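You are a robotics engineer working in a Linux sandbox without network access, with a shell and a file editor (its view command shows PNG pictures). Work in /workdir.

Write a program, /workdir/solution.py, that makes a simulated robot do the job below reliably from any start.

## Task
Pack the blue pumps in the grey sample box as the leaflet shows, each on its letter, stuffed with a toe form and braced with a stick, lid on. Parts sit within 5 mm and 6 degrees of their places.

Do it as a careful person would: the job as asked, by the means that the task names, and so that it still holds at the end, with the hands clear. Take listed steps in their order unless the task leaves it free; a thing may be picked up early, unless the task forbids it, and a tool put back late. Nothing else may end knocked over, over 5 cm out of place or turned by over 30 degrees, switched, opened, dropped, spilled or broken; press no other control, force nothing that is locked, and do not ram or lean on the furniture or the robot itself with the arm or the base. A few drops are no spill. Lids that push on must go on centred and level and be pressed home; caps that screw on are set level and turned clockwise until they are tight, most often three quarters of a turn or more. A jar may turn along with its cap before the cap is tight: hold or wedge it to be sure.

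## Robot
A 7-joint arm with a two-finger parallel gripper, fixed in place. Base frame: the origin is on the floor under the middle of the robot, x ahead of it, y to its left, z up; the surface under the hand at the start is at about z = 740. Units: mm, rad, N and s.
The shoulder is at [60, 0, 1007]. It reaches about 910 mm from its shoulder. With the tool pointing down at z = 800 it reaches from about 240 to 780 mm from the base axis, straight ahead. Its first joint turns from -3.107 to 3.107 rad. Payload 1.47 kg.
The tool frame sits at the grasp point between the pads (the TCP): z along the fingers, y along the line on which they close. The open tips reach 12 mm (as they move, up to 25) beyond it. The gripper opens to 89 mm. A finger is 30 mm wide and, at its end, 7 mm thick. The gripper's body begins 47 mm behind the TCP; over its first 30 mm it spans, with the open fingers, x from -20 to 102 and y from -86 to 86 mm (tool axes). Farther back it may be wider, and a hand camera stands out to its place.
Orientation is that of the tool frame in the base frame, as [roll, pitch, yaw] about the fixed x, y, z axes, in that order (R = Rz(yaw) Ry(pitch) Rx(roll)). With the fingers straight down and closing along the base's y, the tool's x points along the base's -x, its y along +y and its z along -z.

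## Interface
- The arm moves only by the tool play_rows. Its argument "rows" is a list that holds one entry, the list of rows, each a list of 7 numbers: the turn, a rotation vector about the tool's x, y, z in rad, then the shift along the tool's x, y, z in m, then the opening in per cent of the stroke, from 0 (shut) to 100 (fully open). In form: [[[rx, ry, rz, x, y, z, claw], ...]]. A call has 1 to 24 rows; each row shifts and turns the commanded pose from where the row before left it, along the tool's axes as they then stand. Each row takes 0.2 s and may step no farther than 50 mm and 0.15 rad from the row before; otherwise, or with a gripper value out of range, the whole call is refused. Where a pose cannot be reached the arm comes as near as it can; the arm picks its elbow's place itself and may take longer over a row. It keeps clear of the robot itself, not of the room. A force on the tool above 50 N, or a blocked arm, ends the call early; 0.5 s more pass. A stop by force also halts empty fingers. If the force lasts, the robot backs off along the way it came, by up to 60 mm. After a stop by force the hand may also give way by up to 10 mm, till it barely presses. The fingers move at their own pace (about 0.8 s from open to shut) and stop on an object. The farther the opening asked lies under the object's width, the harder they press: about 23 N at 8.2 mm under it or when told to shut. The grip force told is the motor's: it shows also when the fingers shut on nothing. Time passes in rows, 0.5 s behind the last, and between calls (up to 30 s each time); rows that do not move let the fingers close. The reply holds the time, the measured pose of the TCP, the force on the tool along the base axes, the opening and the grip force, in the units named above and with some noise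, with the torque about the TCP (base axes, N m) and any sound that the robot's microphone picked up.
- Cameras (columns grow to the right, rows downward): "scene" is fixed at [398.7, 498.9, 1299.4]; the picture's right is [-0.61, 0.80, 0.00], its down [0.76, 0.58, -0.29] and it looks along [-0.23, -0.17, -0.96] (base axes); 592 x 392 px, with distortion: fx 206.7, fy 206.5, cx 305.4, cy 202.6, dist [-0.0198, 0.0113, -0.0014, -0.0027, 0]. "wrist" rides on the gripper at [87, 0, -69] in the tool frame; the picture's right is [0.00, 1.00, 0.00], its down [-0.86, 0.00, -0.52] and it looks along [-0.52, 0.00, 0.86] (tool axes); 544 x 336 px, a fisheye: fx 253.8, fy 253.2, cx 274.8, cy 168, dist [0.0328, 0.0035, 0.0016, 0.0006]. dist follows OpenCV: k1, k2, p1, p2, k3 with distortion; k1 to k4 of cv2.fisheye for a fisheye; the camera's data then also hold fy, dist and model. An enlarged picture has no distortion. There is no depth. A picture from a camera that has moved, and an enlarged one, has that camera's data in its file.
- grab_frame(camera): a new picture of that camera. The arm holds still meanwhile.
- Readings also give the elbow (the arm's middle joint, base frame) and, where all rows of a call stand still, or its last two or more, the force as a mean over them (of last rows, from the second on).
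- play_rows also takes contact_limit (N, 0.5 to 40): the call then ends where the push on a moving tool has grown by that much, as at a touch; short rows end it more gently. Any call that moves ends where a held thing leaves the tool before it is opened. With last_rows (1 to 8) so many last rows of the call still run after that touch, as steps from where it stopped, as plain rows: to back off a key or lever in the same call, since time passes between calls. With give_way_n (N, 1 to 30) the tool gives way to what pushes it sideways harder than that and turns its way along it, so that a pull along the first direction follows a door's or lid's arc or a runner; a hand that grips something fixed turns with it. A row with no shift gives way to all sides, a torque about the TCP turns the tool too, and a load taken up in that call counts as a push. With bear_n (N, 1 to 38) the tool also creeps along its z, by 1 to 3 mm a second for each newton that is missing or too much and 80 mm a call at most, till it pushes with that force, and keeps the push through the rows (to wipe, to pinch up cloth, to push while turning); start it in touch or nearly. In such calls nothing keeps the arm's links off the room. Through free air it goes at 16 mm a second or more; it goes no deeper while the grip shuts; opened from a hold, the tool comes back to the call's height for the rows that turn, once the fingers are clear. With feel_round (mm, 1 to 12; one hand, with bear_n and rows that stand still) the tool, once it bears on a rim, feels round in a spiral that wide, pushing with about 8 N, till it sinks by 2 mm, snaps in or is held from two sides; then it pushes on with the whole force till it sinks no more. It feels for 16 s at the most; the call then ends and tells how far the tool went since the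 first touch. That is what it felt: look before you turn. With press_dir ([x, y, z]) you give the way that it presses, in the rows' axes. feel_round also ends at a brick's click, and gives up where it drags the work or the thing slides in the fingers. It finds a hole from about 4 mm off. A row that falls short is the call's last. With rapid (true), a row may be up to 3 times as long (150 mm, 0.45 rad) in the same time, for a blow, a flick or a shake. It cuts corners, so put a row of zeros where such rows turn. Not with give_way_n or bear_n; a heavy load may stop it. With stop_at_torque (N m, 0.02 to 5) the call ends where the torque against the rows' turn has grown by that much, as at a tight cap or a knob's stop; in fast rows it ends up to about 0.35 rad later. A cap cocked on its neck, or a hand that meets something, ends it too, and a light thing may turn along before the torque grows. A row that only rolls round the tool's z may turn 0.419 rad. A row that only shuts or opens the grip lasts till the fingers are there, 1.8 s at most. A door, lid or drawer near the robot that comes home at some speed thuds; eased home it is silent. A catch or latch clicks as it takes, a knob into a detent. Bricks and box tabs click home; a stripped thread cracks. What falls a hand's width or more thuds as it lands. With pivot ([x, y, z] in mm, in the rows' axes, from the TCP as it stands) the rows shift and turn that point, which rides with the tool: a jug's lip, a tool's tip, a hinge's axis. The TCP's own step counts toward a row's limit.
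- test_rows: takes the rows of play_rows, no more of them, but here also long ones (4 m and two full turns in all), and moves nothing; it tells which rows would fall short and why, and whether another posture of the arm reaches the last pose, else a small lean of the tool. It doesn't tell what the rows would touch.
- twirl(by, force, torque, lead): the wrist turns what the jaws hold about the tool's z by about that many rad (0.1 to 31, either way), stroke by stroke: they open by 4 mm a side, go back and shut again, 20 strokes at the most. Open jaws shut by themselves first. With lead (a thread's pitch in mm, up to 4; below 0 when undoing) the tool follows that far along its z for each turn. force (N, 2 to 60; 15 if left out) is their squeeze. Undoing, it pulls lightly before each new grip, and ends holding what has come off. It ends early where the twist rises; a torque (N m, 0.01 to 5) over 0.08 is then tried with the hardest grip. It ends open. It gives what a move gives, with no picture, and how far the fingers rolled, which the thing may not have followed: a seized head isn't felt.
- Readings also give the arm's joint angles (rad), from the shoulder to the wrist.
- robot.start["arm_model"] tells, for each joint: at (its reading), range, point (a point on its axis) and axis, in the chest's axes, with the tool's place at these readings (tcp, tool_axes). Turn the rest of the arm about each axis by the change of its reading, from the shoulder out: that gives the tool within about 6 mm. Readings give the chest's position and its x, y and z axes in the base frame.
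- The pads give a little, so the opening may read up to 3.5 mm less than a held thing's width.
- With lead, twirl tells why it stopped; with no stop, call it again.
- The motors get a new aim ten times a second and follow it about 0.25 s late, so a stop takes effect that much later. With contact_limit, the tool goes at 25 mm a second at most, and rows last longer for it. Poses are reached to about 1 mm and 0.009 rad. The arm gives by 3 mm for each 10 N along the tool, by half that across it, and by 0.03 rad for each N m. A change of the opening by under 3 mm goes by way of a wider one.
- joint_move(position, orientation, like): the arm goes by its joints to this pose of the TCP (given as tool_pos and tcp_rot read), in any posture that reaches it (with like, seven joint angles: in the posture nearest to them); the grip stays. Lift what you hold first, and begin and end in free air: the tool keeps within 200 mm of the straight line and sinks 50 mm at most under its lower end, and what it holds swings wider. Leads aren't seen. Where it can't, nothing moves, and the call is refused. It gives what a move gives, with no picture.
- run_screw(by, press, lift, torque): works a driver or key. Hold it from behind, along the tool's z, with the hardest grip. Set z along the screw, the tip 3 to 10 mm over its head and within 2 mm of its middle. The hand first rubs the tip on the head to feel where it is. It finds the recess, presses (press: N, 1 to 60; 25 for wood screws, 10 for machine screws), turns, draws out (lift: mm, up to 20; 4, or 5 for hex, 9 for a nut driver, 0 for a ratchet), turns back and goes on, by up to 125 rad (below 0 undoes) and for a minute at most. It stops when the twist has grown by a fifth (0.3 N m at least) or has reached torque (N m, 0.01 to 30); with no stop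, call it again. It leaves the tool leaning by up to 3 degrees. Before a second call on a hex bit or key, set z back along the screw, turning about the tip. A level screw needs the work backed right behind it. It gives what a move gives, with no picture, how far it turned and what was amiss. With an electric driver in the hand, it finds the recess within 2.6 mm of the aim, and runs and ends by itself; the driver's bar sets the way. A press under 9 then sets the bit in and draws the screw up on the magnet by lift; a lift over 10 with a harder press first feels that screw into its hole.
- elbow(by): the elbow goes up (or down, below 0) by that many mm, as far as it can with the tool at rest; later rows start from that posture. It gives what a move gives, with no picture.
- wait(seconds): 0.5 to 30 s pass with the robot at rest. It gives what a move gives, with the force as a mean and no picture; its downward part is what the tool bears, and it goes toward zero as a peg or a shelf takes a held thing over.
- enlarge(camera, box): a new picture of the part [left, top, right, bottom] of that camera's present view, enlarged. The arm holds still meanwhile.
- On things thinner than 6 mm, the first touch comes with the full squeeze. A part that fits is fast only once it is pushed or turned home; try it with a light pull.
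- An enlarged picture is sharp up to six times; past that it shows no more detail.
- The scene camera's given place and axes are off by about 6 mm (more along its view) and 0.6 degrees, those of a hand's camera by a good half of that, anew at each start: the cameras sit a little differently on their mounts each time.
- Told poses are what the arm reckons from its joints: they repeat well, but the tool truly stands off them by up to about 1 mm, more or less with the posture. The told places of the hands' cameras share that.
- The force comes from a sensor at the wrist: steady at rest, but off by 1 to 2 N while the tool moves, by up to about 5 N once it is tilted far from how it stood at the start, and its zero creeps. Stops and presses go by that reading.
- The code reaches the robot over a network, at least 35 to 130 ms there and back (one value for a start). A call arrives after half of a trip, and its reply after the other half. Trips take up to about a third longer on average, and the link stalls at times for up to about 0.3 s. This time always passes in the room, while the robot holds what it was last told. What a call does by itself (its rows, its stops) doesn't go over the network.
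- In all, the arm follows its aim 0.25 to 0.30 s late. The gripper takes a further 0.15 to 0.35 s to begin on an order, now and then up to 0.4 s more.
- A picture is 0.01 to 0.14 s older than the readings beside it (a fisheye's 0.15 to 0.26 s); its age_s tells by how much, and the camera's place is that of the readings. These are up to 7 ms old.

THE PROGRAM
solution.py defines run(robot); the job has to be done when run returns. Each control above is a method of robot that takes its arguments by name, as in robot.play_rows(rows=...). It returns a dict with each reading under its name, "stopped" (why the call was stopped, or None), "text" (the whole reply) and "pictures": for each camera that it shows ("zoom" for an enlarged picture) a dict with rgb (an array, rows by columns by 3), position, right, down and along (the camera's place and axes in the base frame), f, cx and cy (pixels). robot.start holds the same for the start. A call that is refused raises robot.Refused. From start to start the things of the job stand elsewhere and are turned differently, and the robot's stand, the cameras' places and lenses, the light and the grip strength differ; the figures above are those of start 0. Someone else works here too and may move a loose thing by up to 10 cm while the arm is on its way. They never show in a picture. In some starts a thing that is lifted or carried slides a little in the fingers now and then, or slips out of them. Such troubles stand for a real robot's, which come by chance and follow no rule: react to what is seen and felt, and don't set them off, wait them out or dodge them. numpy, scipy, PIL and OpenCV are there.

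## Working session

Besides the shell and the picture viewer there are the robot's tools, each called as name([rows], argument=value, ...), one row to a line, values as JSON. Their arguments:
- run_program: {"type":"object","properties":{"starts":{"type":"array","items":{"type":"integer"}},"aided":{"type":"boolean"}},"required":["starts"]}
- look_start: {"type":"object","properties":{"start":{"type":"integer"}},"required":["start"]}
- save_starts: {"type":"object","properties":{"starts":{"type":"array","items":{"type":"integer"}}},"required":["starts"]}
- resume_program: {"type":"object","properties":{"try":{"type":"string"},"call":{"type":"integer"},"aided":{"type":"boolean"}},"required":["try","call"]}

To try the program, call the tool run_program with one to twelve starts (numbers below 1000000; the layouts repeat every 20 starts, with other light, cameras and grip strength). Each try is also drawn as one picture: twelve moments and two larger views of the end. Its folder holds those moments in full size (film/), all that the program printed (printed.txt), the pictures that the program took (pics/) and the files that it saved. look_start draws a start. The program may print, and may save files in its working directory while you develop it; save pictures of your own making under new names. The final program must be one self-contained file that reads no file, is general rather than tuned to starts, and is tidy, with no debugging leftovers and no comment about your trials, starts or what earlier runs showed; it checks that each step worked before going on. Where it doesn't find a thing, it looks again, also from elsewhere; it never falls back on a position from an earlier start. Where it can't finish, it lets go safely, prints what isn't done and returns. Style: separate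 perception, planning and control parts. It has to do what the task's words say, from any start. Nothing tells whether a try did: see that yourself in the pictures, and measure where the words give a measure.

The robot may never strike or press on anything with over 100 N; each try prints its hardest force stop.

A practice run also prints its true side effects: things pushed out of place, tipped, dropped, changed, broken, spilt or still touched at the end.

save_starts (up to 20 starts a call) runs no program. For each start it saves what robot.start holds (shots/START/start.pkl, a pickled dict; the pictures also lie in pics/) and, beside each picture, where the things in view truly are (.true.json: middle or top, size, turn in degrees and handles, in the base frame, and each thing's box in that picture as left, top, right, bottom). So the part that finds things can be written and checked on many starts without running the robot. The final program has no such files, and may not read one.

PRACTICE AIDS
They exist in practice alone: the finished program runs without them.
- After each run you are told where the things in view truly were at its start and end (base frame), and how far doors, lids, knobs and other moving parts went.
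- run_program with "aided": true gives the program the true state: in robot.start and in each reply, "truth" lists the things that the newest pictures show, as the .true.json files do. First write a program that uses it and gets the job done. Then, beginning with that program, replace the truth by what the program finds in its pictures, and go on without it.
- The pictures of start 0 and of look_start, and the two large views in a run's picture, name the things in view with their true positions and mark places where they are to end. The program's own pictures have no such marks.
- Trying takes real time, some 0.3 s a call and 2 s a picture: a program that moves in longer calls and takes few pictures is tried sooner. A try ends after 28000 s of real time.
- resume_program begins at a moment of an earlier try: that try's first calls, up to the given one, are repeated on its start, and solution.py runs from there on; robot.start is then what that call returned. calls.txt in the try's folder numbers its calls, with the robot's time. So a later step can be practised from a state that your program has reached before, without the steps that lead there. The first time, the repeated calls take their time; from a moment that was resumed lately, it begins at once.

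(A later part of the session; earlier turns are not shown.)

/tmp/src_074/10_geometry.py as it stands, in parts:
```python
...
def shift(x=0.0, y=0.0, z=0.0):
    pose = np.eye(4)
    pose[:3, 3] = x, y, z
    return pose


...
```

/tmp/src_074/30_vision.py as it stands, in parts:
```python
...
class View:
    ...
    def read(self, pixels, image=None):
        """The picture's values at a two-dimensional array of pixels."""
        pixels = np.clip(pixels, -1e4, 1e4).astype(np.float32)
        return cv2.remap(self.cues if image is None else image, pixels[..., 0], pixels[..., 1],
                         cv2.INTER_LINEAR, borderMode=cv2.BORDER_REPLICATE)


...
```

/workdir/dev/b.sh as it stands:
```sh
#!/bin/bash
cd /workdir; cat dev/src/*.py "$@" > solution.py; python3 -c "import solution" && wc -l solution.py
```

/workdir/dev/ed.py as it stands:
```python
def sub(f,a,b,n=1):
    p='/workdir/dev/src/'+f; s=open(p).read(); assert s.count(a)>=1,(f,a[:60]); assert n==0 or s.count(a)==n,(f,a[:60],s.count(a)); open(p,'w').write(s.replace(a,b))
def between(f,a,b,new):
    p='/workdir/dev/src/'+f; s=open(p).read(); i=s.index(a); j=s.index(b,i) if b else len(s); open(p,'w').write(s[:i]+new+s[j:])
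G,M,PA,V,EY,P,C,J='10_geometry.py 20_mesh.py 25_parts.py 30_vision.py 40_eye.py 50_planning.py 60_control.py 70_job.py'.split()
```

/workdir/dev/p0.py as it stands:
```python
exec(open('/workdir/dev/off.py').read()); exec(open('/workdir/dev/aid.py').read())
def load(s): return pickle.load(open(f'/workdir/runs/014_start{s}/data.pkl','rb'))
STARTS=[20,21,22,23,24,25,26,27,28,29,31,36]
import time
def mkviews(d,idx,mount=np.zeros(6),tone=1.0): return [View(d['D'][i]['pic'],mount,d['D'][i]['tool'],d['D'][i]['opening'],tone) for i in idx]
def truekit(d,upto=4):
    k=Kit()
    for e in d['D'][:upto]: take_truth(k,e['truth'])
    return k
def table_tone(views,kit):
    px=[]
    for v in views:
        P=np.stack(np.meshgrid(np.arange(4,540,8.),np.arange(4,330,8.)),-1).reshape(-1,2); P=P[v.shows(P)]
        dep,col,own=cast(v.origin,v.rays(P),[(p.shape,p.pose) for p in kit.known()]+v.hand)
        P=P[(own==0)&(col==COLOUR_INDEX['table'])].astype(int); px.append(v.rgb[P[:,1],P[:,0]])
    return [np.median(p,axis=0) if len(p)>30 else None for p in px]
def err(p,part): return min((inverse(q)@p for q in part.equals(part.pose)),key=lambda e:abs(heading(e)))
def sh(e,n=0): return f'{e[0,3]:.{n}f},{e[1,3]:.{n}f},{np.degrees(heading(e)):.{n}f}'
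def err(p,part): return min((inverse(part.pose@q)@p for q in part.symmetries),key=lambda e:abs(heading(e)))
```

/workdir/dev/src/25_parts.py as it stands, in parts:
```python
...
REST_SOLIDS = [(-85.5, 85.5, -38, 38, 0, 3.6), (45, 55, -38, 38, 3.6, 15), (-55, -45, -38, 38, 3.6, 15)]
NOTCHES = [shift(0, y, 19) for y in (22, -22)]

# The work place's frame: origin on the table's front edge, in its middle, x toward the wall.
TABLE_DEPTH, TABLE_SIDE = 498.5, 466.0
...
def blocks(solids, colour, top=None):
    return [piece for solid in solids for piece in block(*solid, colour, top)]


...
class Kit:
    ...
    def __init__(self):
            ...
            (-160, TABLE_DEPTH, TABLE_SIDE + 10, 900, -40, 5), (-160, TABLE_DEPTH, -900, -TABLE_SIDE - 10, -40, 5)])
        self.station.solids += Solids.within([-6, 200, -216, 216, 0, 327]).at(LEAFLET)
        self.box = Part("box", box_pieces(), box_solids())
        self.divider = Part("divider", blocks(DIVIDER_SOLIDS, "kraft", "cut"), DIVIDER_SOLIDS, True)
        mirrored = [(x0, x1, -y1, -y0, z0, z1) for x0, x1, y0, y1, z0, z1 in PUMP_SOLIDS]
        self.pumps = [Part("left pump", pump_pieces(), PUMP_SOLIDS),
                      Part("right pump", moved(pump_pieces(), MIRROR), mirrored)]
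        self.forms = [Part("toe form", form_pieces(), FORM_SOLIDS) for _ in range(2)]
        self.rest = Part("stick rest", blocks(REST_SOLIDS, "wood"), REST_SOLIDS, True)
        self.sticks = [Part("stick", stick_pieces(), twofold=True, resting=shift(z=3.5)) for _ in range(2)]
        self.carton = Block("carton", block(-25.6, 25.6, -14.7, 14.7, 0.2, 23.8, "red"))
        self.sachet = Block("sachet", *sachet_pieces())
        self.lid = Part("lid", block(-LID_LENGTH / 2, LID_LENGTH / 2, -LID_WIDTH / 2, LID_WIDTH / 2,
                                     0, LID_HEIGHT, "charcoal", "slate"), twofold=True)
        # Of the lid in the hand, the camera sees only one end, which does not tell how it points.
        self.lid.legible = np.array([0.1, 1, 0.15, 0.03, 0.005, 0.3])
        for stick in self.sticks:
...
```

```bash
cd /workdir; cat dev/src/40_eye.py; cat dev/go.sh dev/l.sh dev/d.sh dev/drop.py; cat runs/077_start256/log.txt | cut -c1-220 | head -120
```

```text
# ======================================================================================
# Perception: where the things are
# ======================================================================================

CONVINCING = 0.33
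SEATED = (3, 3, 1, 0.02, 0.02, 0.05)


def lying(shape, spread):
    """The spread of a guess that may slide and turn on what it lies on."""
    return spread, spread, 0, 0, 0, min(0.15, 1.3 * spread / shape.radius)


def grain(shape):
    """The size of the cells in which to search for a shape."""
    return np.clip(shape.radius / 22, 3, 7)


def loose_fit(part, spread):
    """The spread of a guess for a loose part, which may also rock a little if it has tumbled."""
    return np.add(lying(part.shape, spread), (0, 0, 2, 0.03, 0.02, 0) if part.fallen and part.tumbles else 0)


class Eye:
    """Keeps the poses of the kit's things up to date from wrist-camera pictures."""

    def __init__(self, kit):
        self.kit, self.mount, self.tone = kit, None, 1.0

    def view(self, picture, tool, opening):
        """A picture made ready for use. The first one has to show the open fingers."""
        if self.mount is None:
            first = View(picture, np.zeros(6), tool, opening, 150 / np.median(picture["rgb"]))
            self.mount = seat_camera([first])
            self.tone = white_balance([first], [(FINGERTIPS, tool)], "hand")
        return View(picture, self.mount, tool, opening, self.tone)

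    def scene(self, *but):
        return [(part.shape, part.pose) for part in self.kit.known(*but)]

    def under_lid(self):
        """Whether the lid is in the hand, and casts its shadow on what the camera sees."""
        return self.kit.load is self.kit.lid

    def find_table(self, views):
        """Searches round the robot for a table that faces it; tells whether it was found."""
        station, chart = self.kit.station, Chart(views, shift(*SHOULDER[:2], TABLE), (1600, 1600), 14)
        spots = chart.search(*table_swatch(), 4, table_worth=1)
        spots = [spot for spot in spots if carry(inverse(spot), SHOULDER)[0] < 0]
        spots += [spot @ shift(depth) for spot in spots[:1] for depth in (-135, -90, -45, 45, 90)]
        guesses = [fit(views, Guess(station.shape, spot, lying(station.shape, 15)), []) for spot in spots]
        for guess in sorted(guesses, key=lambda guess: guess.merit):
            if guess.merit > CONVINCING:
                station.pose = guess.pose
        return station.pose is not None

    def balance(self, views):
        self.tone = white_balance(views, self.scene(), "table")
        for view in views:
            view.retone(self.tone)

    def calibrate(self, views):
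        """Refits the camera's seat together with all that the views show with open fingers."""
        parts = self.kit.known()
        guesses = [Guess(part.shape, part.pose, lying(part.shape, 5)) for part in parts]
        fingers = Guess(FINGERTIPS, np.eye(4), np.zeros(6), rides=True)
        self.mount = settle(views, [*guesses, fingers], [], (4, 2.5, 1.5, 1, 1), self.mount)
        for part, guess in zip(parts, guesses):
            part.pose = guess.pose

    def _laden(self, part):
        """The shape of a part together with what is packed into it."""
        cargo = [moved(rider.shape.pieces, inverse(part.pose) @ rider.pose) for rider in self.kit.riders(part)]
        return Shape(sum(cargo, part.shape.pieces)) if cargo else part.shape

    def _likely_places(self, part, views, nearby):
        """Poses that are worth a fit, and others for the case that none of those convinces."""
        kit = self.kit
        cell = grain(part.shape)
        pattern = swatch([(self._laden(part), part.resting)], cell)

        def best_on(middle, size, count):
            chart = Chart(views, middle, size, cell, self.scene(part))
            return [spot @ part.resting for spot in chart.search(*pattern, count, part.twofold)]

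        if nearby:
            places = best_on(shift(*part.pose[:2, 3], TABLE), np.full(2, 240 + 2 * part.shape.radius), 12)
        else:
            places = best_on(kit.station.pose @ shift(TABLE_DEPTH / 2), (TABLE_DEPTH + 20, 2 * TABLE_SIDE + 20), 12)
        likely, others = places[:4], places[4:]
        if part in kit.sticks and kit.rest.pose is not None:
            likely += [kit.rest.pose @ notch for notch in NOTCHES]
        if part.fallen and part is not kit.lid:
            landings = best_on(raised(kit.lid.pose, LID_HEIGHT), (LID_LENGTH, LID_WIDTH), 2)
            landings += best_on(kit.box.pose @ shift(POCKET_X, 0, POCKET_TOP), (50, BOX_WIDTH), 2)
            likely += [spot for spot in landings if gap(spot, part.pose)[0] < 250]
        return likely, others

    def _has_room(self, part, pose):
        """Whether a pose is neither the place of the part's twin nor, for a stick, in the wood of its rest."""
        rest, twin = self.kit.rest, part.twin and part.twin.pose
        if part not in self.kit.sticks:
            return twin is None or gap(pose, twin)[0] > 20
        in_rest = rest.pose is not None and rest.solids.at(rest.pose).clearance(part.solids, [pose]) < -4
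        ends = None if twin is None else carry(inverse(twin) @ pose, [(-60, 0, 0), (60, 0, 0)])
        return not in_rest and (twin is None or np.abs(ends[:, 1]).max() > 6 or abs(ends[:, 0].mean()) > 110)

    def _best_fit(self, part, views, starts, best):
        """The best (merit, pose), of the one given and of fits from these poses with what is packed into the part."""
        shape, others = self._laden(part), self.scene(part)
        for start in starts:
            guess = fit(views, Guess(shape, start, loose_fit(part, 6), shaded=self.under_lid()), others)
            enough_shows = min(1, 3 * guess.seen / part.shape.radius)
            merit = guess.merit + 0.04 if start is part.pose else guess.merit * enough_shows
            if merit > best[0] and self._has_room(part, guess.pose):
                best = merit, guess.pose
        return best

    def _search(self, part, views, nearby):
        likely, others = self._likely_places(part, views, nearby)
        merit, pose = self._best_fit(part, views, [part.pose] * (part.pose is not None) + likely, (0, likely[0]))
        if merit < CONVINCING + 0.17:
            lengthwise = [pose @ shift(share * part.shape.radius) for share in (-0.2, 0.2)]
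            merit, pose = self._best_fit(part, views, others + lengthwise, (merit, pose))
        return merit, pose

    def locate(self, part, views, nearby=False):
        """Searches the table, or the part's surroundings, for it; tells whether it was found."""
        finds = []
        for stance in part.stances:
            part.shape, part.solids = stance
            finds.append((*self._search(part, views, nearby), stance))
        merit, pose, (part.shape, part.solids) = max(finds, key=lambda find: find[0])
        leap = nearby and part is not self.kit.box and gap(pose, part.pose)[0] > 20
        if merit <= CONVINCING + 0.12 * leap:
            return False
        if part in self.kit.sticks and abs(pose[2, 3] - TABLE - NOTCHES[0][2, 3]) > 2:
            pose = between_ends(views, pose, self.scene(part))
        if part.pose is not None:
            pose = part.nearest(pose, part.pose)
            pose = blend(part.pose, pose, 0.6) if gap(pose, part.pose)[0] < 3 else pose
        self.kit.move(part, pose)
        return True

    def find_tumbled(self, part, views):
        """Searches round its last place for a part that may have landed askew; tells whether it has."""
        others, cell = self.scene(part), grain(part.shape)
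        chart = Chart(views, shift(*part.pose[:2, 3], TABLE), np.full(2, 95 * cell), cell)

        def fitted(shape, pose):
            return fit(views, Guess(shape, pose, (8, 8, 10, 0.1, 0.1, 0.08), shift(*carry(pose, shape.middle))), others)

        guesses = []
        for roll, pitch, height in part.tumbles:
            shape = part.overturned if roll else part.shape
            attitude = shift(z=height) @ turn(y=rad(pitch)) @ turn(x=rad(roll)) @ shift(*-shape.middle)
            spots = chart.search(*swatch([(shape, attitude)], cell), 3, table_worth=0)
            guesses += [fitted(shape, spot @ attitude) for spot in spots]
        guesses = [guess for guess in guesses if self._has_room(part, guess.pose)] or guesses
        best = max(guesses, key=lambda guess: guess.merit * np.sqrt(guess.seen))
        best = fitted(best.shape, between_ends(views, best.pose, others) if part in self.kit.sticks else best.pose)
        askew = best.merit > CONVINCING + 0.1 and (tilt(best.pose) > rad(6) or best.pose[2, 3] > TABLE + 8)
        if askew:
            part.keep((best.shape, part.solids))
            self.kit.move(part, best.pose)
        return askew

    def shows_print(self, part, views):
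        """Whether the colour varies across the middle of a block's top."""
        x, y = np.meshgrid(np.linspace(-0.7, 0.7, 29), np.linspace(-0.35, 0.35, 9))
        points = carry(part.pose, np.dstack([x, y, np.ones_like(x)]) * part.shape.high)
        redness = [view.read(view.project(points), view.tints)[..., 1] for view in views]
        return all(np.ptp(np.percentile(values, (8, 92))) > 0.15 for values in redness)

    def tell_pumps_apart(self, views):
        """Swaps the places of the two pumps if their outlines fit better that way."""
        left, right = self.kit.pumps
        others = self.scene(left, right)
        (left_here, left_there), (right_there, right_here) = (
            [fit(views, Guess(pump.shape, place.pose, lying(pump.shape, 6)), others) for place in (left, right)]
            for pump in (left, right))
        if left_there.merit + right_there.merit > left_here.merit + right_here.merit:
            left.pose, right.pose = left_there.pose, right_there.pose

    def track(self, part, views, spread=None):
        """Refits a part near where it was; tells whether it is there."""
        spread = lying(part.shape, 1.5) if spread is None else spread
        guess = fit(views, Guess(part.shape, part.pose, spread), self.scene(part) + [
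            (rider.shape, rider.pose) for rider in self.kit.riders(part)])
        if guess.merit > CONVINCING:
            self.kit.move(part, guess.pose)
        return guess.merit > CONVINCING

    def find_near(self, part, seat, views):
        """Searches all round a seat for the part that should be on it; tells whether it is there."""
        others = self.scene(part) + [(rider.shape, rider.pose) for rider in self.kit.riders(part)]
        close, wide = (max((fit(views, Guess(part.shape, start, spread), others) for start in (seat, part.pose)),
                           key=lambda guess: guess.merit) for spread in (SEATED, (7, 7, 5, 0.08, 0.08, 0.1)))
        best = wide if wide.merit > close.merit + 0.06 else close
        if best.merit > CONVINCING:
            self.kit.move(part, best.pose)
        return best.merit > CONVINCING

    def still_there(self, part, view):
        """Whether a view, which need not be good for measuring, shows a part where it was."""
        shape = SHADED_BOX if self.under_lid() else part.shape
        guess = fit([view], Guess(shape, part.pose, loose_fit(part, 3), shaded=self.under_lid()), self.scene(part))
        distance, angle = gap(guess.pose, part.pose)
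        within = 8 if part in (self.kit.box, self.kit.lid) else 4.5
        return guess.merit > CONVINCING and distance < within and angle < rad(5)

    def find_lid_on_box(self, view):
        """Finds the lid down on the box or riding on its rim; tells whether it is there at all."""
        box, lid = self.kit.box, self.kit.lid
        sink = LID_HEIGHT - CARD
        seats = [shift(z=BOX_HEIGHT - sink * share) @ turn(x=x * sink / BOX_WIDTH, y=y * sink / BOX_LENGTH)
                 for x, y in itertools.product((0, 1, -1), repeat=2) for share in [1 - (abs(x) + abs(y)) / 2]]
        seats.append(shift(z=BOX_HEIGHT))
        chart = Chart([view], shift(*box.pose[:2, 3], TABLE), (620, 620), 7)
        spot = lid.nearest(chart.search(*swatch([(lid.shape, seats[0])], 7), 1, True)[0], box.pose)
        best = max((fit([view], Guess(lid.shape, place @ seat, (7, 7, 3, 0.03, 0.02, 0.04)), [])
                    for place in (box.pose, spot) for seat in seats), key=lambda guess: guess.merit)
        found = best.merit > CONVINCING and best.pose[2, 3] > TABLE + BOX_HEIGHT - sink - 12
        if found:
            if np.linalg.norm((best.pose - box.pose)[:2, 3]) > 25:
                self.kit.move(box, shift(*best.pose[:2, 3], TABLE) @ turn(z=heading(best.pose)))
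            lid.pose = best.pose
        return found

    def missed(self, view, parts):
        """Those of the parts that the view should show well, and does not."""
        gone = []
        for part in parts:
            guess = Guess(part.shape, part.pose, lying(part.shape, 2))
            settle([view], [guess], [item for item in self.scene() if item[1] is not part.pose], (2.5,))
            if guess.seen > 45 and guess.support < 0.25:
                gone.append(part)
        return gone

    def refit_load(self, view):
        """Finds how the load sits in the fingers now; tells whether it is seen there."""
        kit, load, others = self.kit, self.kit.load, self.scene(self.kit.load)

        def guess(hold, spread):
            return Guess(load.shape, hold, load.legible * spread, shift(z=12), rides=True)

        firm = guess(kit.first_hold, (min(0.7, load.shape.radius / 180), 0.6, 3, 0.03, 0.04, 0.03))
        settle([view], [firm], others, (2.5, 1.4, 0.9))
        sunk = [shift(z=depth) @ kit.first_hold for depth in np.arange(9, load.shape.high[2] / 3.7, 9)]
        slid = max((fit([view], guess(hold, (5, 1, 7, 0.06, 0.25, 0.06)), others) for hold in [kit.hold, *sunk]),
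                   key=lambda option: option.merit)
        best = slid if slid.merit > firm.merit + 0.12 else firm
        if best.merit > CONVINCING:
            kit.hold = best.pose
            kit.move(load, view.tool @ kit.hold)
        return best.merit > CONVINCING

#!/bin/bash
# dev/go.sh RUN CALL KIND [extra python]
cd /workdir; echo "RES=('$1',$2,lost('$3')); $4" > /tmp/R.py; dev/b.sh dev/log.py dev/res.py /tmp/H.py /tmp/R.py
#!/bin/bash
d=$(ls -d /workdir/runs/[0-9]* | tail -1); echo $d; grep -vE "^ |^System|^$|  q \[|CRASH| track |short" $d/log.txt | sed -E 's/PRINT Once more:/>>/; s/  +/ /g; s/; the comm.*//' | cut -c1-${2:-120} | head -${1:-40}
#!/bin/bash
for d in /workdir/runs/$1_*; do echo "== $(basename $d) $(grep -c DROPPED $d/log.txt) $(tail -1 $d/log.txt)"; grep -E -B1 "PRINT.*DROPPED" $d/log.txt | grep -v '^--' | sed -E 's/PRINT Once more: DROPPED//; s/SLIDE [a-z ]+\[[^]]*\] at//' | awk '{printf "%s ",$0} NR%2==0{print ""}' | sed -E 's/ +/ /g' | cut -c1-110;  grep -E "PRINT|CRASH" $d/log.txt | grep -v DROPPED | sed -E 's/PRINT //; s/Once more: //; s/; the comm.*//' | cut -c1-90 | uniq -f1 -c | sed -E 's/^ +/   x/' | head -${2:-8}; done
# ---- dev only: let go of loads on purpose to practise the recoveries
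import random
DROP=globals().get('DROP') or {}
class DR: fuse=None; done=set(); rng=None
_cl=Packer.close_on
def cl(s,t,h):
    _cl(s,t,h); DR.fuse=None
    if DR.rng is None: DR.rng=random.Random(int(s.arm.robot.start['pictures']['wrist']['rgb'].sum()) if s.arm.robot.start.get('pictures') else int(s.arm.reply['time']*100)); DR.done=set()
    if t.part not in DR.done:
        DR.done.add(t.part); a,b=DR.rng.random(),DR.rng.random()
        if a<DROP.get(t.part.name,0): DR.fuse=1.3+SPAN*b**1.3
Packer.close_on=cl
SPAN=10
_ss=Packer.sight_seat
def ss(s,t,v): DR.fuse=None; return _ss(s,t,v)
Packer.sight_seat=ss
_fo2=Arm.follow
def fo2(s,poses,step=48.0,**o):
    if DR.fuse is not None and LG.P.kit.load:
        rows=s._rows(poses,step)
        if len(rows)*.22<DR.fuse: DR.fuse-=len(rows)*.22+.5*(DR.fuse>len(rows)*.22+.6)
        else:
            j=int(DR.fuse/.22); DR.fuse=None; op=min(100,100*(s.opening+8)/88.9)
            rows=rows[:j]+[list(r[:6])+[op] for r in (rows[j:j+3]+[[0]*7]*3)[:3]]
            for part in np.array_split(rows,len(rows)//24+1): s._play(part)
            s._play([[0]*6+[s.claw]]*3); s.stopped='DROPPED '+LG.P.kit.load.name; return False
    return _fo2(s,poses,step,**o)
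Arm.follow=fo2
_run3=run
def run(robot):
    DR.rng=None; DR.fuse=None; _run3(robot)
[430|220]   #9 find_ stick OK m0.83 n211 c0.90 (0.8,-0.1,-0.4,0.3|t8/11) 
[430|220] FETCH stick
[437|224]   #10 locat stick OK m0.79 n81 c0.89 (-0.7,-0.2,-1.2,1.0|t7/11) 
[442|226]   #11 still stick OK m0.85 n122 c0.88 (-0.7,-0.2,-1.2,1.0|t7/11) fit(-0.2,0.5,-2.1,1.1|t6/11)
[446|228]   shut 13.2 28.0
[446|228] PRINT Once more: the fingers have not closed on the stick.
[463|239]   #14 find_ stick OK m0.85 n217 c0.90 (0.6,-0.5,-0.9,0.9|t9/11) 
[463|239] FETCH stick
[470|243]   #15 locat stick OK m0.82 n64 c0.94 (1.7,0.3,-1.9,0.8|t9/11) 
[475|245]   #16 still stick OK m0.84 n120 c0.89 (1.7,0.3,-1.9,0.8|t9/11) fit(-0.1,0.1,-1.9,1.2|t8/11)
[479|247]   shut 13.6 27.8
[479|247] PRINT Once more: the fingers have not closed on the stick.
[497|258]   #19 find_ stick OK m0.86 n215 c0.90 (-0.1,-0.1,-2.0,1.0|t9/11) 
[497|258] FETCH stick
[504|262]   #20 locat stick OK m0.82 n65 c0.93 (0.2,-0.2,-3.1,1.1|t9/11) 
[508|264]   #21 still stick OK m0.83 n122 c0.86 (0.2,-0.2,-3.1,1.1|t9/11) fit(0.9,-0.3,-2.7,1.5|t8/11)
[513|266]   shut 14.0 28.1
[513|266] PRINT Once more: the fingers have not closed on the stick.
[530|277]   #24 find_ stick OK m0.88 n125 c0.93 (1.2,-0.4,-1.0,1.6|t8/11) 
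[530|277] FETCH stick
[536|280]   #25 locat stick OK m0.82 n65 c0.91 (0.3,-0.2,-1.8,2.0|t7/11) 
[541|282]   #26 still stick OK m0.79 n121 c0.90 (0.3,-0.2,-1.8,2.0|t7/11) fit(0.4,0.5,-2.2,1.7|t7/11)
[545|284]   shut 13.6 28.2
[545|284] PRINT Once more: the fingers have not closed on the stick.
[562|295]   #29 find_ stick OK m0.87 n127 c0.93 (0.8,0.1,-0.9,1.6|t12/11) 
[562|295] FETCH stick
[568|299]   #30 locat stick OK m0.80 n64 c0.93 (0.6,0.2,-1.9,2.0|t12/11) 
[573|301]   #31 still stick OK m0.76 n122 c0.89 (0.6,0.2,-1.9,2.0|t12/11) fit(0.0,0.9,-2.7,2.1|t11/11)
[577|303]   shut 13.6 27.6
[577|303] PRINT Once more: the fingers have not closed on the stick.
[594|314]   #34 find_ stick OK m0.87 n151 c0.94 (-0.1,0.7,-0.2,0.8|t7/11) 
[594|314] FETCH stick
[601|318]   #35 locat stick OK m0.76 n65 c0.93 (0.1,0.6,-0.5,1.0|t7/11) 
[606|320]   #36 still stick OK m0.68 n120 c0.85 (0.1,0.6,-0.5,1.0|t7/11) fit(1.3,-0.2,-2.2,0.8|t8/11)
[610|322]   shut 13.2 27.9
[610|322] PRINT Once more: the fingers have not closed on the stick.
[628|333]   q [-63 -11  35 138  16  21 -12] r 512
[628|334]   #39 find_ stick OK m0.86 n174 c0.92 (0.1,0.5,-0.1,1.2|t8/11) 
[628|334] FETCH stick
[634|338]   #40 locat stick OK m0.72 n77 c0.94 (0.3,0.2,-0.8,1.5|t7/11) 
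[639|340]   #41 still stick OK m0.66 n119 c0.86 (0.3,0.2,-0.8,1.5|t7/11) fit(1.9,-1.2,-2.6,1.2|t8/11)
[643|342]   shut 6.9 27.8
[650|344] DELIVER stick
[663|348]   q [-48  -6  49 125  17  50  81] r 485
[663|349]   #42 locat box OK m0.54 n205 c0.51 (0.1,0.1,0.0,0.3|t0/0) 
[663|349]   #42 refit stick OK m0.82 n58 c0.54 (0.0,0.1,0.0,-5.1|t14/31) dh [ 0.1 -0.3  2. ] [ 0.3 -0.7 -0.1]
[663|349]   #42 track left pump OK m0.55 n205 c0.62 (0.8,-0.1,-0.2,-0.2|t0/0) 
[663|349]   #42 track toe form OK m0.56 n61 c0.86 (0.0,-0.5,0.6,0.7|t1/0) 
[672|352]   #43 refit stick OK m0.73 n57 c0.46 (1.0,-0.0,2.8,-6.1|t12/32) dh [-0.1  0.  -2.2] [-0.1  1.6  0.2]
[672|352]   #43 track left pump OK m0.55 n117 c0.60 (1.3,-0.2,-0.2,-0.3|t0/0) 
[672|352]   #43 track toe form OK m0.61 n96 c0.31 (0.6,-0.7,0.6,0.0|t1/0) 
[675|353]   STOP row 14: the force on the tool changed by as muc F [ 0.3 -0.5  0.5] w 6.9
[682|357]   #44 track stick OK m0.77 n66 c0.69 (1.4,0.7,-0.5,-5.8|t9/29) 
[682|357] SEATED stick est [ 1.7  0.8 -0.2] 0.4 true [ 1.6 -0.1  0. ] 6.1
[682|357] FETCH stick
[692|361]   #45 locat stick OK m0.81 n72 c0.94 (0.5,-0.0,0.0,0.1|t0/45) 
[692|361] PRINT Once more: the stick is not where it was.
[692|361] FETCH stick
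[698|364]   #46 locat stick OK m0.82 n114 c0.90 (-0.1,-0.1,0.0,0.1|t0/45) 
[704|366]   #47 still stick OK m0.84 n123 c0.86 (-0.1,-0.1,0.0,0.1|t0/45) fit(-0.5,-0.2,0.0,0.1|t0/45)
[708|368]   shut 6.9 27.4
[715|370] DELIVER stick
[732|376]   q [-49  -8  55 121  -2  74 -84] r 399
[732|377]   #48 locat box OK m0.65 n237 c0.64 (-0.2,0.3,0.0,0.3|t0/0) 
[732|377]   #48 refit stick OK m0.75 n70 c0.62 (-1.4,-0.1,-0.9,-6.0|t13/35) dh [0.3 0.5 0.7] [-0.4 -0.6  0. ]
[732|377]   #48 track right pump OK m0.51 n230 c0.56 (0.3,-0.6,-0.1,-0.3|t0/0) 
[732|377]   #48 track toe form OK m0.60 n56 c0.90 (-0.6,-0.6,0.5,0.1|t0/0) 
[740|380]   #49 refit stick OK m0.70 n72 c0.58 (-1.3,0.7,-0.8,-5.9|t14/34) dh [-0.4 -0.2 -0.1] [ 0.1 -0.3 -0. ]
[740|380]   #49 track right pump OK m0.53 n133 c0.66 (-0.0,-0.6,-0.1,-0.4|t0/0) 
[740|380]   #49 track toe form OK m0.55 n76 c0.58 (-0.6,-0.4,0.5,1.0|t0/0) 
[750|385]   #50 track stick OK m0.76 n82 c0.74 (-0.9,-0.1,0.0,-7.2|t10/36) 
[750|385] SEATED stick est [ 0.6 -0.5 -0.1] 0.2 true [ 1.6 -0.7  0. ] 7.1
[750|385] CRASH Traceback (most recent call last):
  File "solution.py", line 2555, in run
    try: _run(robot)
         ~~~~^^^^^^^
  File "solution.py", line 2449, in run
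    packer.pack()
    ~~~~~~~~~~~^^
  File "solution.py", line 2435, in pack
    self.insist(self.make_room, closing)
    ~~~~~~~~~~~^^^^^^^^^^^^^^^^^^^^^^^^^
  File "solution.py", line 2400, in insist
    return step(task)
  File "solution.py", line 2612, in mr
    if t.part.name=='lid': raise SystemError('stop')
                           ^^^^^^^^^^^^^^^^^^^^^^^^^
SystemError: stop

[750|385] END cpu 27
```

```bash
cd /workdir; ls runs/077_start256/pics | head -30; python3 - <<'E'
import json,glob
f=sorted(glob.glob('shots/*/pics/*scene*.true.json'))[0]
d=json.load(open(f))
for t in (d if isinstance(d,list) else d.get('things',d)):
    if 'rest' in str(t) or 'stick' in str(t): print(t)
E
```

```text
253_wrist.json
253_wrist.png
256_wrist.json
256_wrist.png
259_wrist.json
259_wrist.png
264_wrist.json
264_wrist.png
266_wrist.json
266_wrist.png
273_wrist.json
273_wrist.png
277_wrist.json
277_wrist.png
280_wrist.json
280_wrist.png
284_wrist.json
284_wrist.png
286_wrist.json
286_wrist.png
294_wrist.json
294_wrist.png
297_wrist.json
297_wrist.png
300_wrist.json
300_wrist.png
304_wrist.json
304_wrist.png
306_wrist.json
306_wrist.png
{'name': 'shoe stick', 'centre': [721.0, 229.0, 759.0], 'size': [7.0, 150.0, 7.0], 'yaw': -96.0, 'tilt': 9, 'foot_top_z': [755.0, 763.0], 'box': [108, 277, 164, 327]}
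{'name': 'shoe stick', 'centre': [726.0, 271.0, 759.0], 'size': [7.0, 150.0, 7.0], 'yaw': -96.0, 'tilt': 9, 'foot_top_z': [755.0, 763.0], 'box': [154, 289, 174, 306]}
```

```bash
cd /workdir; python3 - <<'E'
import cv2,numpy as np
a=[cv2.imread(f'runs/077_start256/pics/{n}_wrist.png') for n in (259,264,266,286)]
a=[cv2.resize(x,None,fx=1.3,fy=1.3,interpolation=cv2.INTER_CUBIC) for x in a]
cv2.imwrite('dev/v/t.png',np.vstack([np.hstack(a[:2]),np.hstack(a[2:])]))
E
```

```text
(no output)
```

View /workdir/dev/v/t.png

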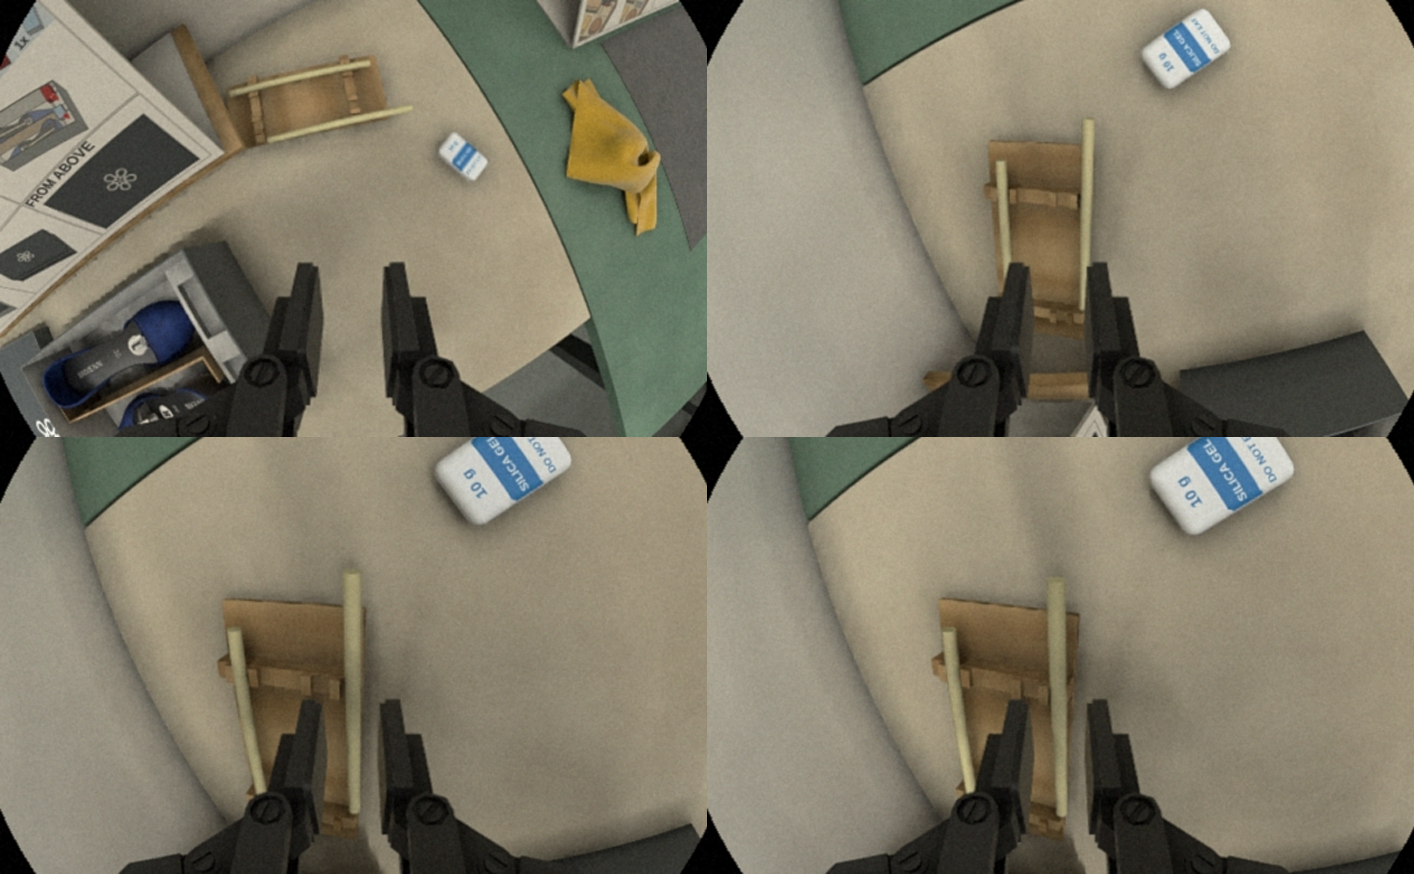

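```bash
cd /workdir; python3 - <<'E'
exec(open('dev/ed.py').read())
sub(PA,'''NOTCHES = [shift(0, y, 19) for y in (22, -22)]
''','''NOTCHES = [shift(0, y, 19) for y in (22, -22)]
NOTCH_POSTS = [(x - 5, x + 5, y - 3, y + 3, 15, 19.5) for x in (-50, 50) for y in (-29, -15, 15, 29)]
''')
sub(PA,'''blocks(REST_SOLIDS, "wood"), REST_SOLIDS, True)''','''blocks(REST_SOLIDS, "wood"), REST_SOLIDS + NOTCH_POSTS, True)''')
E
cat dev/t_plan.py | head -60; head -5 runs/077_start256/calls.txt; cat /tmp/R.py; cat dev/res.py | head -60
```

```text
exec(open('/workdir/dev/p0.py').read())
np.set_printoptions(precision=0)
def kits():
    for s in STARTS: yield s,truekit(load(s))
    for s in range(20):
        if s+20 in STARTS: continue
        k=Kit()
        for f in glob.glob(f'/workdir/shots/{s}/pics/*.true.json'):
            j=json.load(open(f)); take_truth(k,j if isinstance(j,list) else j['things'])
        if k.station.pose is None: k.station.pose=shift(210.3,210.3,740)@turn(z=np.pi/4) if abs(heading(k.box.pose)+np.pi/4)<.3 else shift(298.2,0,740)
        yield s,k
for s,k in kits():
    o=[]; t=time.time(); here=overhead(k.box.pose[:3,3],420)
    TS=packing_order(k)
    for task in TS:
        p=task.part
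        if p.pose is None or any(g.pose is None for g in [task.host,*task.guides]): o.append('?'); continue
        try:
            if p is k.carton and not helpful_slides(k,TS[-1]): k.move(k.box,plan_box_turn(k,TS[-1])[1]@k.box.pose)
            if p is k.carton: k.lid.pose=plan_drag(k,TS[-1])[3]@k.lid.pose
            pl=plan_pick(k,task); m=''
            if pl is None:
                way,touch,op,sl=plan_drag(k,task); route(k.station,hand(4),here,way[0]); here=sl@way[0]
                p.pose=sl@p.pose; m=f'D{(inverse(k.station.pose)[:3,:3]@sl[:3,3])[:2]}L{180-np.degrees(tilt(touch)):.0f}w{op:.0f}:'; pl=plan_pick(k,task)
            g,h,way=pl; c=rank_grips(k,task,p.pose)[0][0]
            route(k.station,hand(task.opening),here,way[0])
            body=hand(task.width)+p.solids.at(h); w,mg=way_out(room(k.known(p)),body,raised(p.pose@g,16))
            li=task.lead_in; m+=f'S{np.degrees(np.arctan2(g[1,2],g[0,2])):.0f}:'*(p is k.lid); T=task.host.pose@li[0]@inverse(h); here=raised(T,SAFE_HEIGHT-body.at(T).lowest()); r=route(k.station,body,w[2],here)
            o.append(f"{m}{c:.0f}"); p.host=task.host; k.move(p,task.host.pose@task.seat)
        except Trouble as e: o.append(f'!{p.name}: {e}')
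    print(s,*o,f'{time.time()-t:.1f}s')
1 3.3 s joint_move
2 3.5 s grab_frame
3 6.2 s play_rows
4 7.3 s play_rows
5 7.4 s grab_frame
RES=('075_start256',210,lost('sticks')); 
# resume support: RES=(run name, call)
def _survey(s):
    import glob
    D=pickle.load(open(glob.glob(f'/workdir/runs/{RES[0]}*/data.pkl')[0],'rb')); e=[e for e in D if e['n']<=RES[1]][-1]; k=s.kit; LG.D[:]=D[:7]; LG.n=RES[1]
    for p,T,h in zip(k.parts,e['poses'],e['hosts']): p.pose=T; p.host=None if h is None else k.parts[h]
    if e['load'] is not None: k.take(k.parts[e['load']],e['hold'])
    s.eye.mount=e['mount']; s.eye.tone=e['tone']; s.arm.claw=0. if k.load else 100*s.arm.opening/88.9
    if len(RES)>2: RES[2](s)
Packer.survey=_survey
_co=Packer.put_in; SEEN=set()
def _pi(s,t):
    if t.hold is None: t.hold=s.kit.hold if s.kit.load is t.part else inverse(t.grips[0][1])
    if SEEN or not t.part.host or t.part is s.kit.lid: SEEN.add(1); _co(s,t)
Packer.put_in=_pi
_run2=run
def run(robot):
    robot.start=dict(robot.wait(seconds=.5)); robot.start['arm_model']=pickle.load(open('/workdir/shots/19/start.pkl','rb'))['arm_model']; _run2(robot)

_rv=Packer.review
def rv(s,t):
    SEEN.add(1); _rv(s,t)
    if globals().get('STOP_AFTER_REVIEW'): raise SystemError('stop')
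Packer.review=rv
```

```bash
cd /workdir; dev/go.sh 075_start256 210 sticks; cat /tmp/H.py
```

```text
2617 solution.py
def lost(kind):
    def hook(s):
        k=s.kit; p=k.load or [p for p in getattr(k,kind) if not p.host][0]; k.load=None
        p.pose=shift(*s.arm.pose[:3,3])@turn(z=heading(p.pose)); s.arm.claw=0; s.arm.set_opening(23); s.rise(p)
        with contextlib.suppress(Trouble): s.seek_lost(p)
    return hook
_pi2=Packer.put_in
def pi2(s,t):
    if t.part.name==STOP_AT: raise SystemError('stop')
    _pi2(s,t)
Packer.put_in=pi2
_mr=Packer.make_room
def mr(s,t):
    if t.part.name=='lid': raise SystemError('stop')
    return _mr(s,t)
Packer.make_room=mr
STOP_AT='carton'
```

resume_program(try="075_start256", call=210, aided=true)

```text
start 256: the program ran to its end; ended at 767 s after 132 calls; force stops 0; side effects: none; picture: runs/078_start256/film.png
truly, at the start (base frame, mm): sample box middle [505.0, 15.0, 787.0], turned -90.0 degrees; sample box lid middle [486.0, 314.0, 756.0], turned -6.0 degrees; box divider middle [361.0, 6.0, 775.0], turned -89.0 degrees; left blue pump middle [468.0, -314.0, 781.0], turned -180.0 degrees; pulp toe form middle [575.0, -245.0, 755.0], turned -170.0 degrees; shoe stick middle [666.0, -283.0, 759.0], turned 161.0 degrees; right blue pump middle [379.0, -314.0, 781.0], turned -180.0 degrees; pulp toe form middle [562.0, -329.0, 755.0], turned -180.0 degrees; shoe stick middle [706.0, -297.0, 759.0], turned 161.0 degrees; drying sachet middle [550.0, -403.0, 748.0], turned -69.0 degrees; heel tip carton middle [744.0, 319.0, 752.0], turned 160.0 degrees; leaflet middle [722.0, 0.0, 963.0], turned -90.0 degrees
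truly, at the end (base frame, mm): sample box middle [505.0, 15.0, 787.0], turned -90.0 degrees; sample box lid middle [486.0, 314.0, 756.0], turned -6.0 degrees; box divider middle [506.0, 38.0, 777.0], turned -89.0 degrees; left blue pump middle [546.0, 37.0, 783.0], turned -179.0 degrees; pulp toe form middle [548.0, -18.0, 763.0], turned -179.0 degrees; shoe stick middle [579.0, -278.0, 743.0], turned 161.0 degrees; right blue pump middle [454.0, 38.0, 783.0], turned 1.0 degrees; pulp toe form middle [453.0, 93.0, 763.0], turned 1.0 degrees; shoe stick middle [706.0, -295.0, 759.0], turned 161.0 degrees; drying sachet middle [550.0, -403.0, 748.0], turned -69.0 degrees; stick rest middle [686.0, -288.0, 750.0], turned -109.0 degrees; leaflet middle [722.0, 0.0, 963.0], turned -90.0 degrees; flannel middle [456.0, -593.0, 757.0], its own corners [[350.0, -578.0, 742.0], [440.0, -631.0, 742.0], [558.0, -621.0, 741.0], [480.0, -529.0, 741.0]], 23% lying open
```

```bash
cd /workdir; dev/l.sh 40
```

```text
/workdir/runs/078_start256
[430|220] #9 find_ stick OK m0.84 n210 c0.88 (0.6,0.0,-2.0,0.8|t13/11) 
[430|220] FETCH stick
[430|220] DRAG stick
[447|224] #10 locat stick OK m0.58 n19 c0.87 (0.4,-0.1,-2.2,0.8|t13/11) 
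[453|226] #11 still stick OK m0.74 n99 c0.84 (0.4,-0.1,-2.2,0.8|t13/11) fit(-1.7,-1.1,-4.4,1.1|t13/11)
[477|241] #14 find_ stick OK m0.85 n176 c0.95 (-0.5,-1.3,-2.4,-1.0|t9/9) 
[484|245] #15 locat stick OK m0.68 n97 c0.89 (1.2,1.0,-1.1,0.3|t1/9) 
[484|245] >> the stick is not where it was.
[484|245] FETCH stick
[526|255] #18 locat box OK m0.52 n713 c0.64 (-0.1,0.1,0.0,0.3|t0/0) 
[526|255] #18 locat lid OK m0.80 n319 c0.87 (-0.1,1.2,0.0,0.2|t0/0) 
[526|255] #18 locat stick rest OK m0.77 n191 c0.91 (-1.0,1.7,0.0,-0.2|t0/0) 
[526|255] #18 locat stick OK m0.79 n123 c0.85 (-2.1,0.4,0.9,0.5|t1/9) 
[526|255] #18 locat stick OK m0.85 n90 c0.97 (-0.9,-0.2,0.0,0.0|t0/9) 
[526|255] #18 locat carton OK m0.76 n62 c0.57 (-0.6,-1.1,0.0,0.5|t0/0) 
[526|255] #18 locat sachet OK m0.69 n75 c0.61 (0.2,-0.6,0.0,-0.1|t0/0) 
[526|255] >> the stick cannot be gripped where it lies.
[526|255] FETCH stick
[526|255] DRAG stick
[546|259] #19 locat stick OK m0.63 n104 c0.90 (1.2,-0.3,-0.5,0.5|t1/9) 
[550|261] #20 still stick OK m0.69 n66 c0.86 (1.2,-0.3,-0.5,0.5|t1/9) fit(2.0,0.2,-3.9,0.3|t2/9)
[575|276] #23 find_ stick FAIL m0.61 n57 c0.83 (1.3,-0.3,-0.5,0.5|t1/9) 
[579|279] #24 locat stick OK m0.75 n68 c0.90 (0.7,-0.1,-1.3,0.3|t1/9) 
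[613|288] #27 locat box OK m0.53 n677 c0.65 (-0.3,0.2,0.0,0.3|t0/0) 
[613|288] #27 locat lid OK m0.81 n320 c0.86 (-0.2,1.3,0.0,0.2|t0/0) 
[613|288] #27 locat stick rest OK m0.77 n189 c0.90 (-0.5,1.7,0.0,-0.3|t0/0) 
[613|288] #27 locat stick OK m0.86 n90 c0.97 (-2.2,0.3,1.7,0.2|t1/9) 
[613|288] #27 locat stick OK m0.85 n90 c0.96 (-0.6,0.1,0.0,-0.0|t0/9) 
[613|288] #27 locat carton OK m0.76 n62 c0.57 (-0.7,-1.1,0.0,0.7|t0/0) 
[613|288] #27 locat sachet OK m0.70 n75 c0.61 (0.2,-0.6,0.0,-0.0|t0/0) 
[613|288] >> the stick cannot be gripped where it lies.
[613|288] FETCH stick
[624|292] #28 locat stick FAIL m0.43 n107 c0.75 (-2.2,0.3,1.7,0.2|t1/9) 
[635|301] #31 find_ stick OK m0.85 n179 c0.93 (-0.5,0.1,0.9,-1.0|t4/9) 
[635|301] >> the stick is not where it was.
[635|301] FETCH stick
[641|304] #32 locat stick OK m0.60 n96 c0.87 (0.1,0.6,-0.6,0.3|t0/9) 
[641|304] >> the stick is not where it was.
[641|304] FETCH stick
[682|314] #35 locat box OK m0.54 n703 c0.64 (-0.4,0.3,0.0,0.3|t0/0) 
```

```bash
cd /workdir; dev/l.sh 80 | tail -38; cat runs/078_start256/printed.txt; ls runs/078_start256/pics | grep png | tr '\n' ' '
```

```text
[613|288] #27 locat box OK m0.53 n677 c0.65 (-0.3,0.2,0.0,0.3|t0/0) 
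[613|288] #27 locat lid OK m0.81 n320 c0.86 (-0.2,1.3,0.0,0.2|t0/0) 
[613|288] #27 locat stick rest OK m0.77 n189 c0.90 (-0.5,1.7,0.0,-0.3|t0/0) 
[613|288] #27 locat stick OK m0.86 n90 c0.97 (-2.2,0.3,1.7,0.2|t1/9) 
[613|288] #27 locat stick OK m0.85 n90 c0.96 (-0.6,0.1,0.0,-0.0|t0/9) 
[613|288] #27 locat carton OK m0.76 n62 c0.57 (-0.7,-1.1,0.0,0.7|t0/0) 
[613|288] #27 locat sachet OK m0.70 n75 c0.61 (0.2,-0.6,0.0,-0.0|t0/0) 
[613|288] >> the stick cannot be gripped where it lies.
[613|288] FETCH stick
[624|292] #28 locat stick FAIL m0.43 n107 c0.75 (-2.2,0.3,1.7,0.2|t1/9) 
[635|301] #31 find_ stick OK m0.85 n179 c0.93 (-0.5,0.1,0.9,-1.0|t4/9) 
[635|301] >> the stick is not where it was.
[635|301] FETCH stick
[641|304] #32 locat stick OK m0.60 n96 c0.87 (0.1,0.6,-0.6,0.3|t0/9) 
[641|304] >> the stick is not where it was.
[641|304] FETCH stick
[682|314] #35 locat box OK m0.54 n703 c0.64 (-0.4,0.3,0.0,0.3|t0/0) 
[682|314] #35 locat lid OK m0.81 n318 c0.87 (0.0,1.2,0.0,0.2|t0/0) 
[682|314] #35 locat stick rest OK m0.76 n189 c0.91 (-0.3,1.7,0.0,-0.4|t0/0) 
[682|314] #35 locat stick OK m0.84 n90 c0.95 (-0.7,0.3,0.5,0.2|t0/9) 
[682|314] #35 locat stick OK m0.86 n90 c0.96 (-0.4,0.0,0.0,-0.1|t0/9) 
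[682|314] #35 locat carton OK m0.75 n63 c0.60 (-0.5,-0.9,0.0,0.9|t0/0) 
[682|314] #35 locat sachet OK m0.68 n74 c0.60 (0.1,-0.7,0.0,0.1|t0/0) 
[682|314] >> the stick cannot be gripped where it lies.
[682|314] FETCH stick
[691|317] #36 locat stick OK m0.71 n97 c0.82 (6.5,-0.2,-1.5,0.3|t1/9) 
[696|319] #37 still stick OK m0.57 n20 c0.85 (6.5,-0.2,-1.5,0.3|t1/9) fit(6.2,-0.4,-3.9,0.2|t0/9)
[701|321] shut 6.9 27.8
[707|323] DELIVER stick
[719|327] #38 locat box OK m0.53 n201 c0.53 (-0.1,0.3,0.0,0.4|t0/0) 
[719|327] #38 refit stick OK m0.82 n64 c0.64 (-6.2,1.0,-0.5,-0.2|t14/10) dh [ 0.3 -0.4 0.5] [ 0.6 0.9 -0. ]
[728|330] #39 refit stick OK m0.73 n58 c0.52 (-6.6,0.6,0.0,-0.0|t14/11) dh [-0. -0.4 -0.5] [ 0.4 -0.1 0.1]
[730|331] STOP row 9: the force on the tool changed by as much F [ 0.4 -0.6 0.6] w 6.9
[732|332] >> the stick does not go in.
[736|333] PRINT Not done: the stick is not packed. Still out of the box: lid, stick, stick, carton, sachet
[736|333] GIVE_UP 
[736|333] PUT_BACK 
[767|341] END cpu 113
254_wrist.png 257_wrist.png 260_wrist.png 265_wrist.png 267_wrist.png 277_wrist.png 280_wrist.png 283_wrist.png 287_wrist.png 292_wrist.png 295_wrist.png 298_wrist.png 303_wrist.png 305_wrist.png 314_wrist.png 318_wrist.png 321_wrist.png 324_wrist.png 328_wrist.png 331_wrist.png 334_wrist.png 338_wrist.png 341_wrist.png 344_wrist.png 347_wrist.png 351_wrist.png 355_wrist.png 359_wrist.png 362_wrist.png 365_wrist.png 367_wrist.png 376_wrist.png 379_wrist.png 
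```

```bash
cd /workdir; grep -n -A28 "^def between_ends" dev/src/30_vision.py; cat dev/src/10_geometry.py | sed -n 20,90p; grep -n -A22 "^class Guess" dev/src/30_vision.py
```

```text
358:def between_ends(views, pose, others):
359-    """A stick's pose, shifted along it to where the edges of its sides begin and end."""
360-    shifts, gains = np.arange(-90, 91.0), 0.0
361-    for _, outline in outlines(views, [Guess(LONG_STICK, pose, np.zeros(6))], others, 3):
362-        past_end = np.abs(outline.points[:, 0] - shifts[:, None]) - STICK_LENGTH / 2
363-        gains = gains + (past_end < 0) @ ((outline.hits() - 0.25) / outline.scales)
364-    gains = gains - 0.001 * np.abs(shifts)
365-    return pose @ shift(shifts[np.argmax(gains)])
366-
367-
368-def seat_camera(views):
369-    """A first estimate of how the camera sits on the hand, from where it sees the open fingers."""
370-    fingers = Guess(FINGERTIPS, np.eye(4), np.zeros(6), rides=True)
371-    mount = np.zeros(6)
372-    for _ in range(2):
373-        seen = [outline for _, outline in outlines(views, [fingers], [], 16)]
374-        shifts = np.array([1, 1, 1, 0, 0, 0])
375-        slopes = [mount_slopes(outline, outline.view.tool) * shifts for outline in seen]
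376-        mount = mount + best_step(seen, slopes) * shifts * MOUNT_SPREAD
377-        for view in views:
378-            view.remount(mount)
379-    return settle(views, [fingers], [], (1.5, 0.8), mount)
380-
381-
382-def white_balance(views, scene, colour):
383-    """Gains for red, green and blue that give what has a known colour in the scene that colour."""
384-    samples = []
385-    for view in views:
386-        pixels = view.lattice(4).reshape(-1, 2)
UP = np.array([0.0, 0.0, 1.0])


def shift(x=0.0, y=0.0, z=0.0):
    pose = np.eye(4)
    pose[:3, 3] = x, y, z
    return pose


def turn(x=0.0, y=0.0, z=0.0):
    """The pose that turns by this rotation vector."""
    pose = np.eye(4)
    pose[:3, :3] = cv2.Rodrigues(np.array([x, y, z], float))[0]
    return pose


def motion(step):
    """The pose for a shift and a rotation vector, given as six numbers."""
    return shift(*step[:3]) @ turn(*step[3:])


def inverse(pose):
    return np.linalg.inv(pose)


def carry(pose, points):
    return np.asarray(points, float) @ pose[:3, :3].T + pose[:3, 3]


def unit(vectors):
    vectors = np.asarray(vectors, float)
    return vectors / (np.linalg.norm(vectors, axis=-1, keepdims=True) + 1e-12)


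def wrap(angle):
    return (angle + np.pi) % (2 * np.pi) - np.pi


def heading(pose):
    return np.arctan2(pose[1, 0], pose[0, 0])


def tilt(pose):
    return np.arccos(np.clip(pose[2, 2], -1, 1))


def rotation_vector(pose):
    return Rotation.from_matrix(pose[:3, :3]).as_rotvec()


def gap(a, b):
    """Distance and angle between two poses."""
    between = inverse(a) @ b
    return np.linalg.norm(between[:3, 3]), np.linalg.norm(rotation_vector(between))


def blend(a, b, share):
    """The pose this share of the way from a to b."""
    pose = a @ turn(*rotation_vector(inverse(a) @ b) * share)
    pose[:3, 3] = a[:3, 3] + (b[:3, 3] - a[:3, 3]) * share
    return pose


def raised(pose, by):
    return shift(z=by) @ pose


def at_height(pose, z):
    return raised(pose, z - pose[2, 3])


228:class Guess:
229-    """A shape at a supposed pose, which a fit may move about `pivot` by roughly `spread`.
230-
231-    The pose of a shape that rides with the tool is given in the tool's frame.  The colours of such
232-    a shape do not count, as it is in the hand's shade, nor do those of one that is said to be shaded.
233-    """
234-
235-    def __init__(self, shape, pose, spread, pivot=None, rides=False, shaded=False):
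236-        self.shape, self.start, self.spread = shape, pose, np.array(spread, float)
237-        self.rides, self.shaded = rides, rides or shaded
238-        self.pivot = shift(*pose[:3, 3]) if pivot is None else pivot
239-        self.step = np.zeros(6)
240-        self.seen = self.support = self.colour = 0.0
241-
242-    def moved_by(self, step):
243-        return self.pivot @ motion(step * self.spread) @ inverse(self.pivot) @ self.start
244-
245-    @property
246-    def pose(self):
247-        return self.moved_by(self.step)
248-
249-    @property
250-    def merit(self):
```

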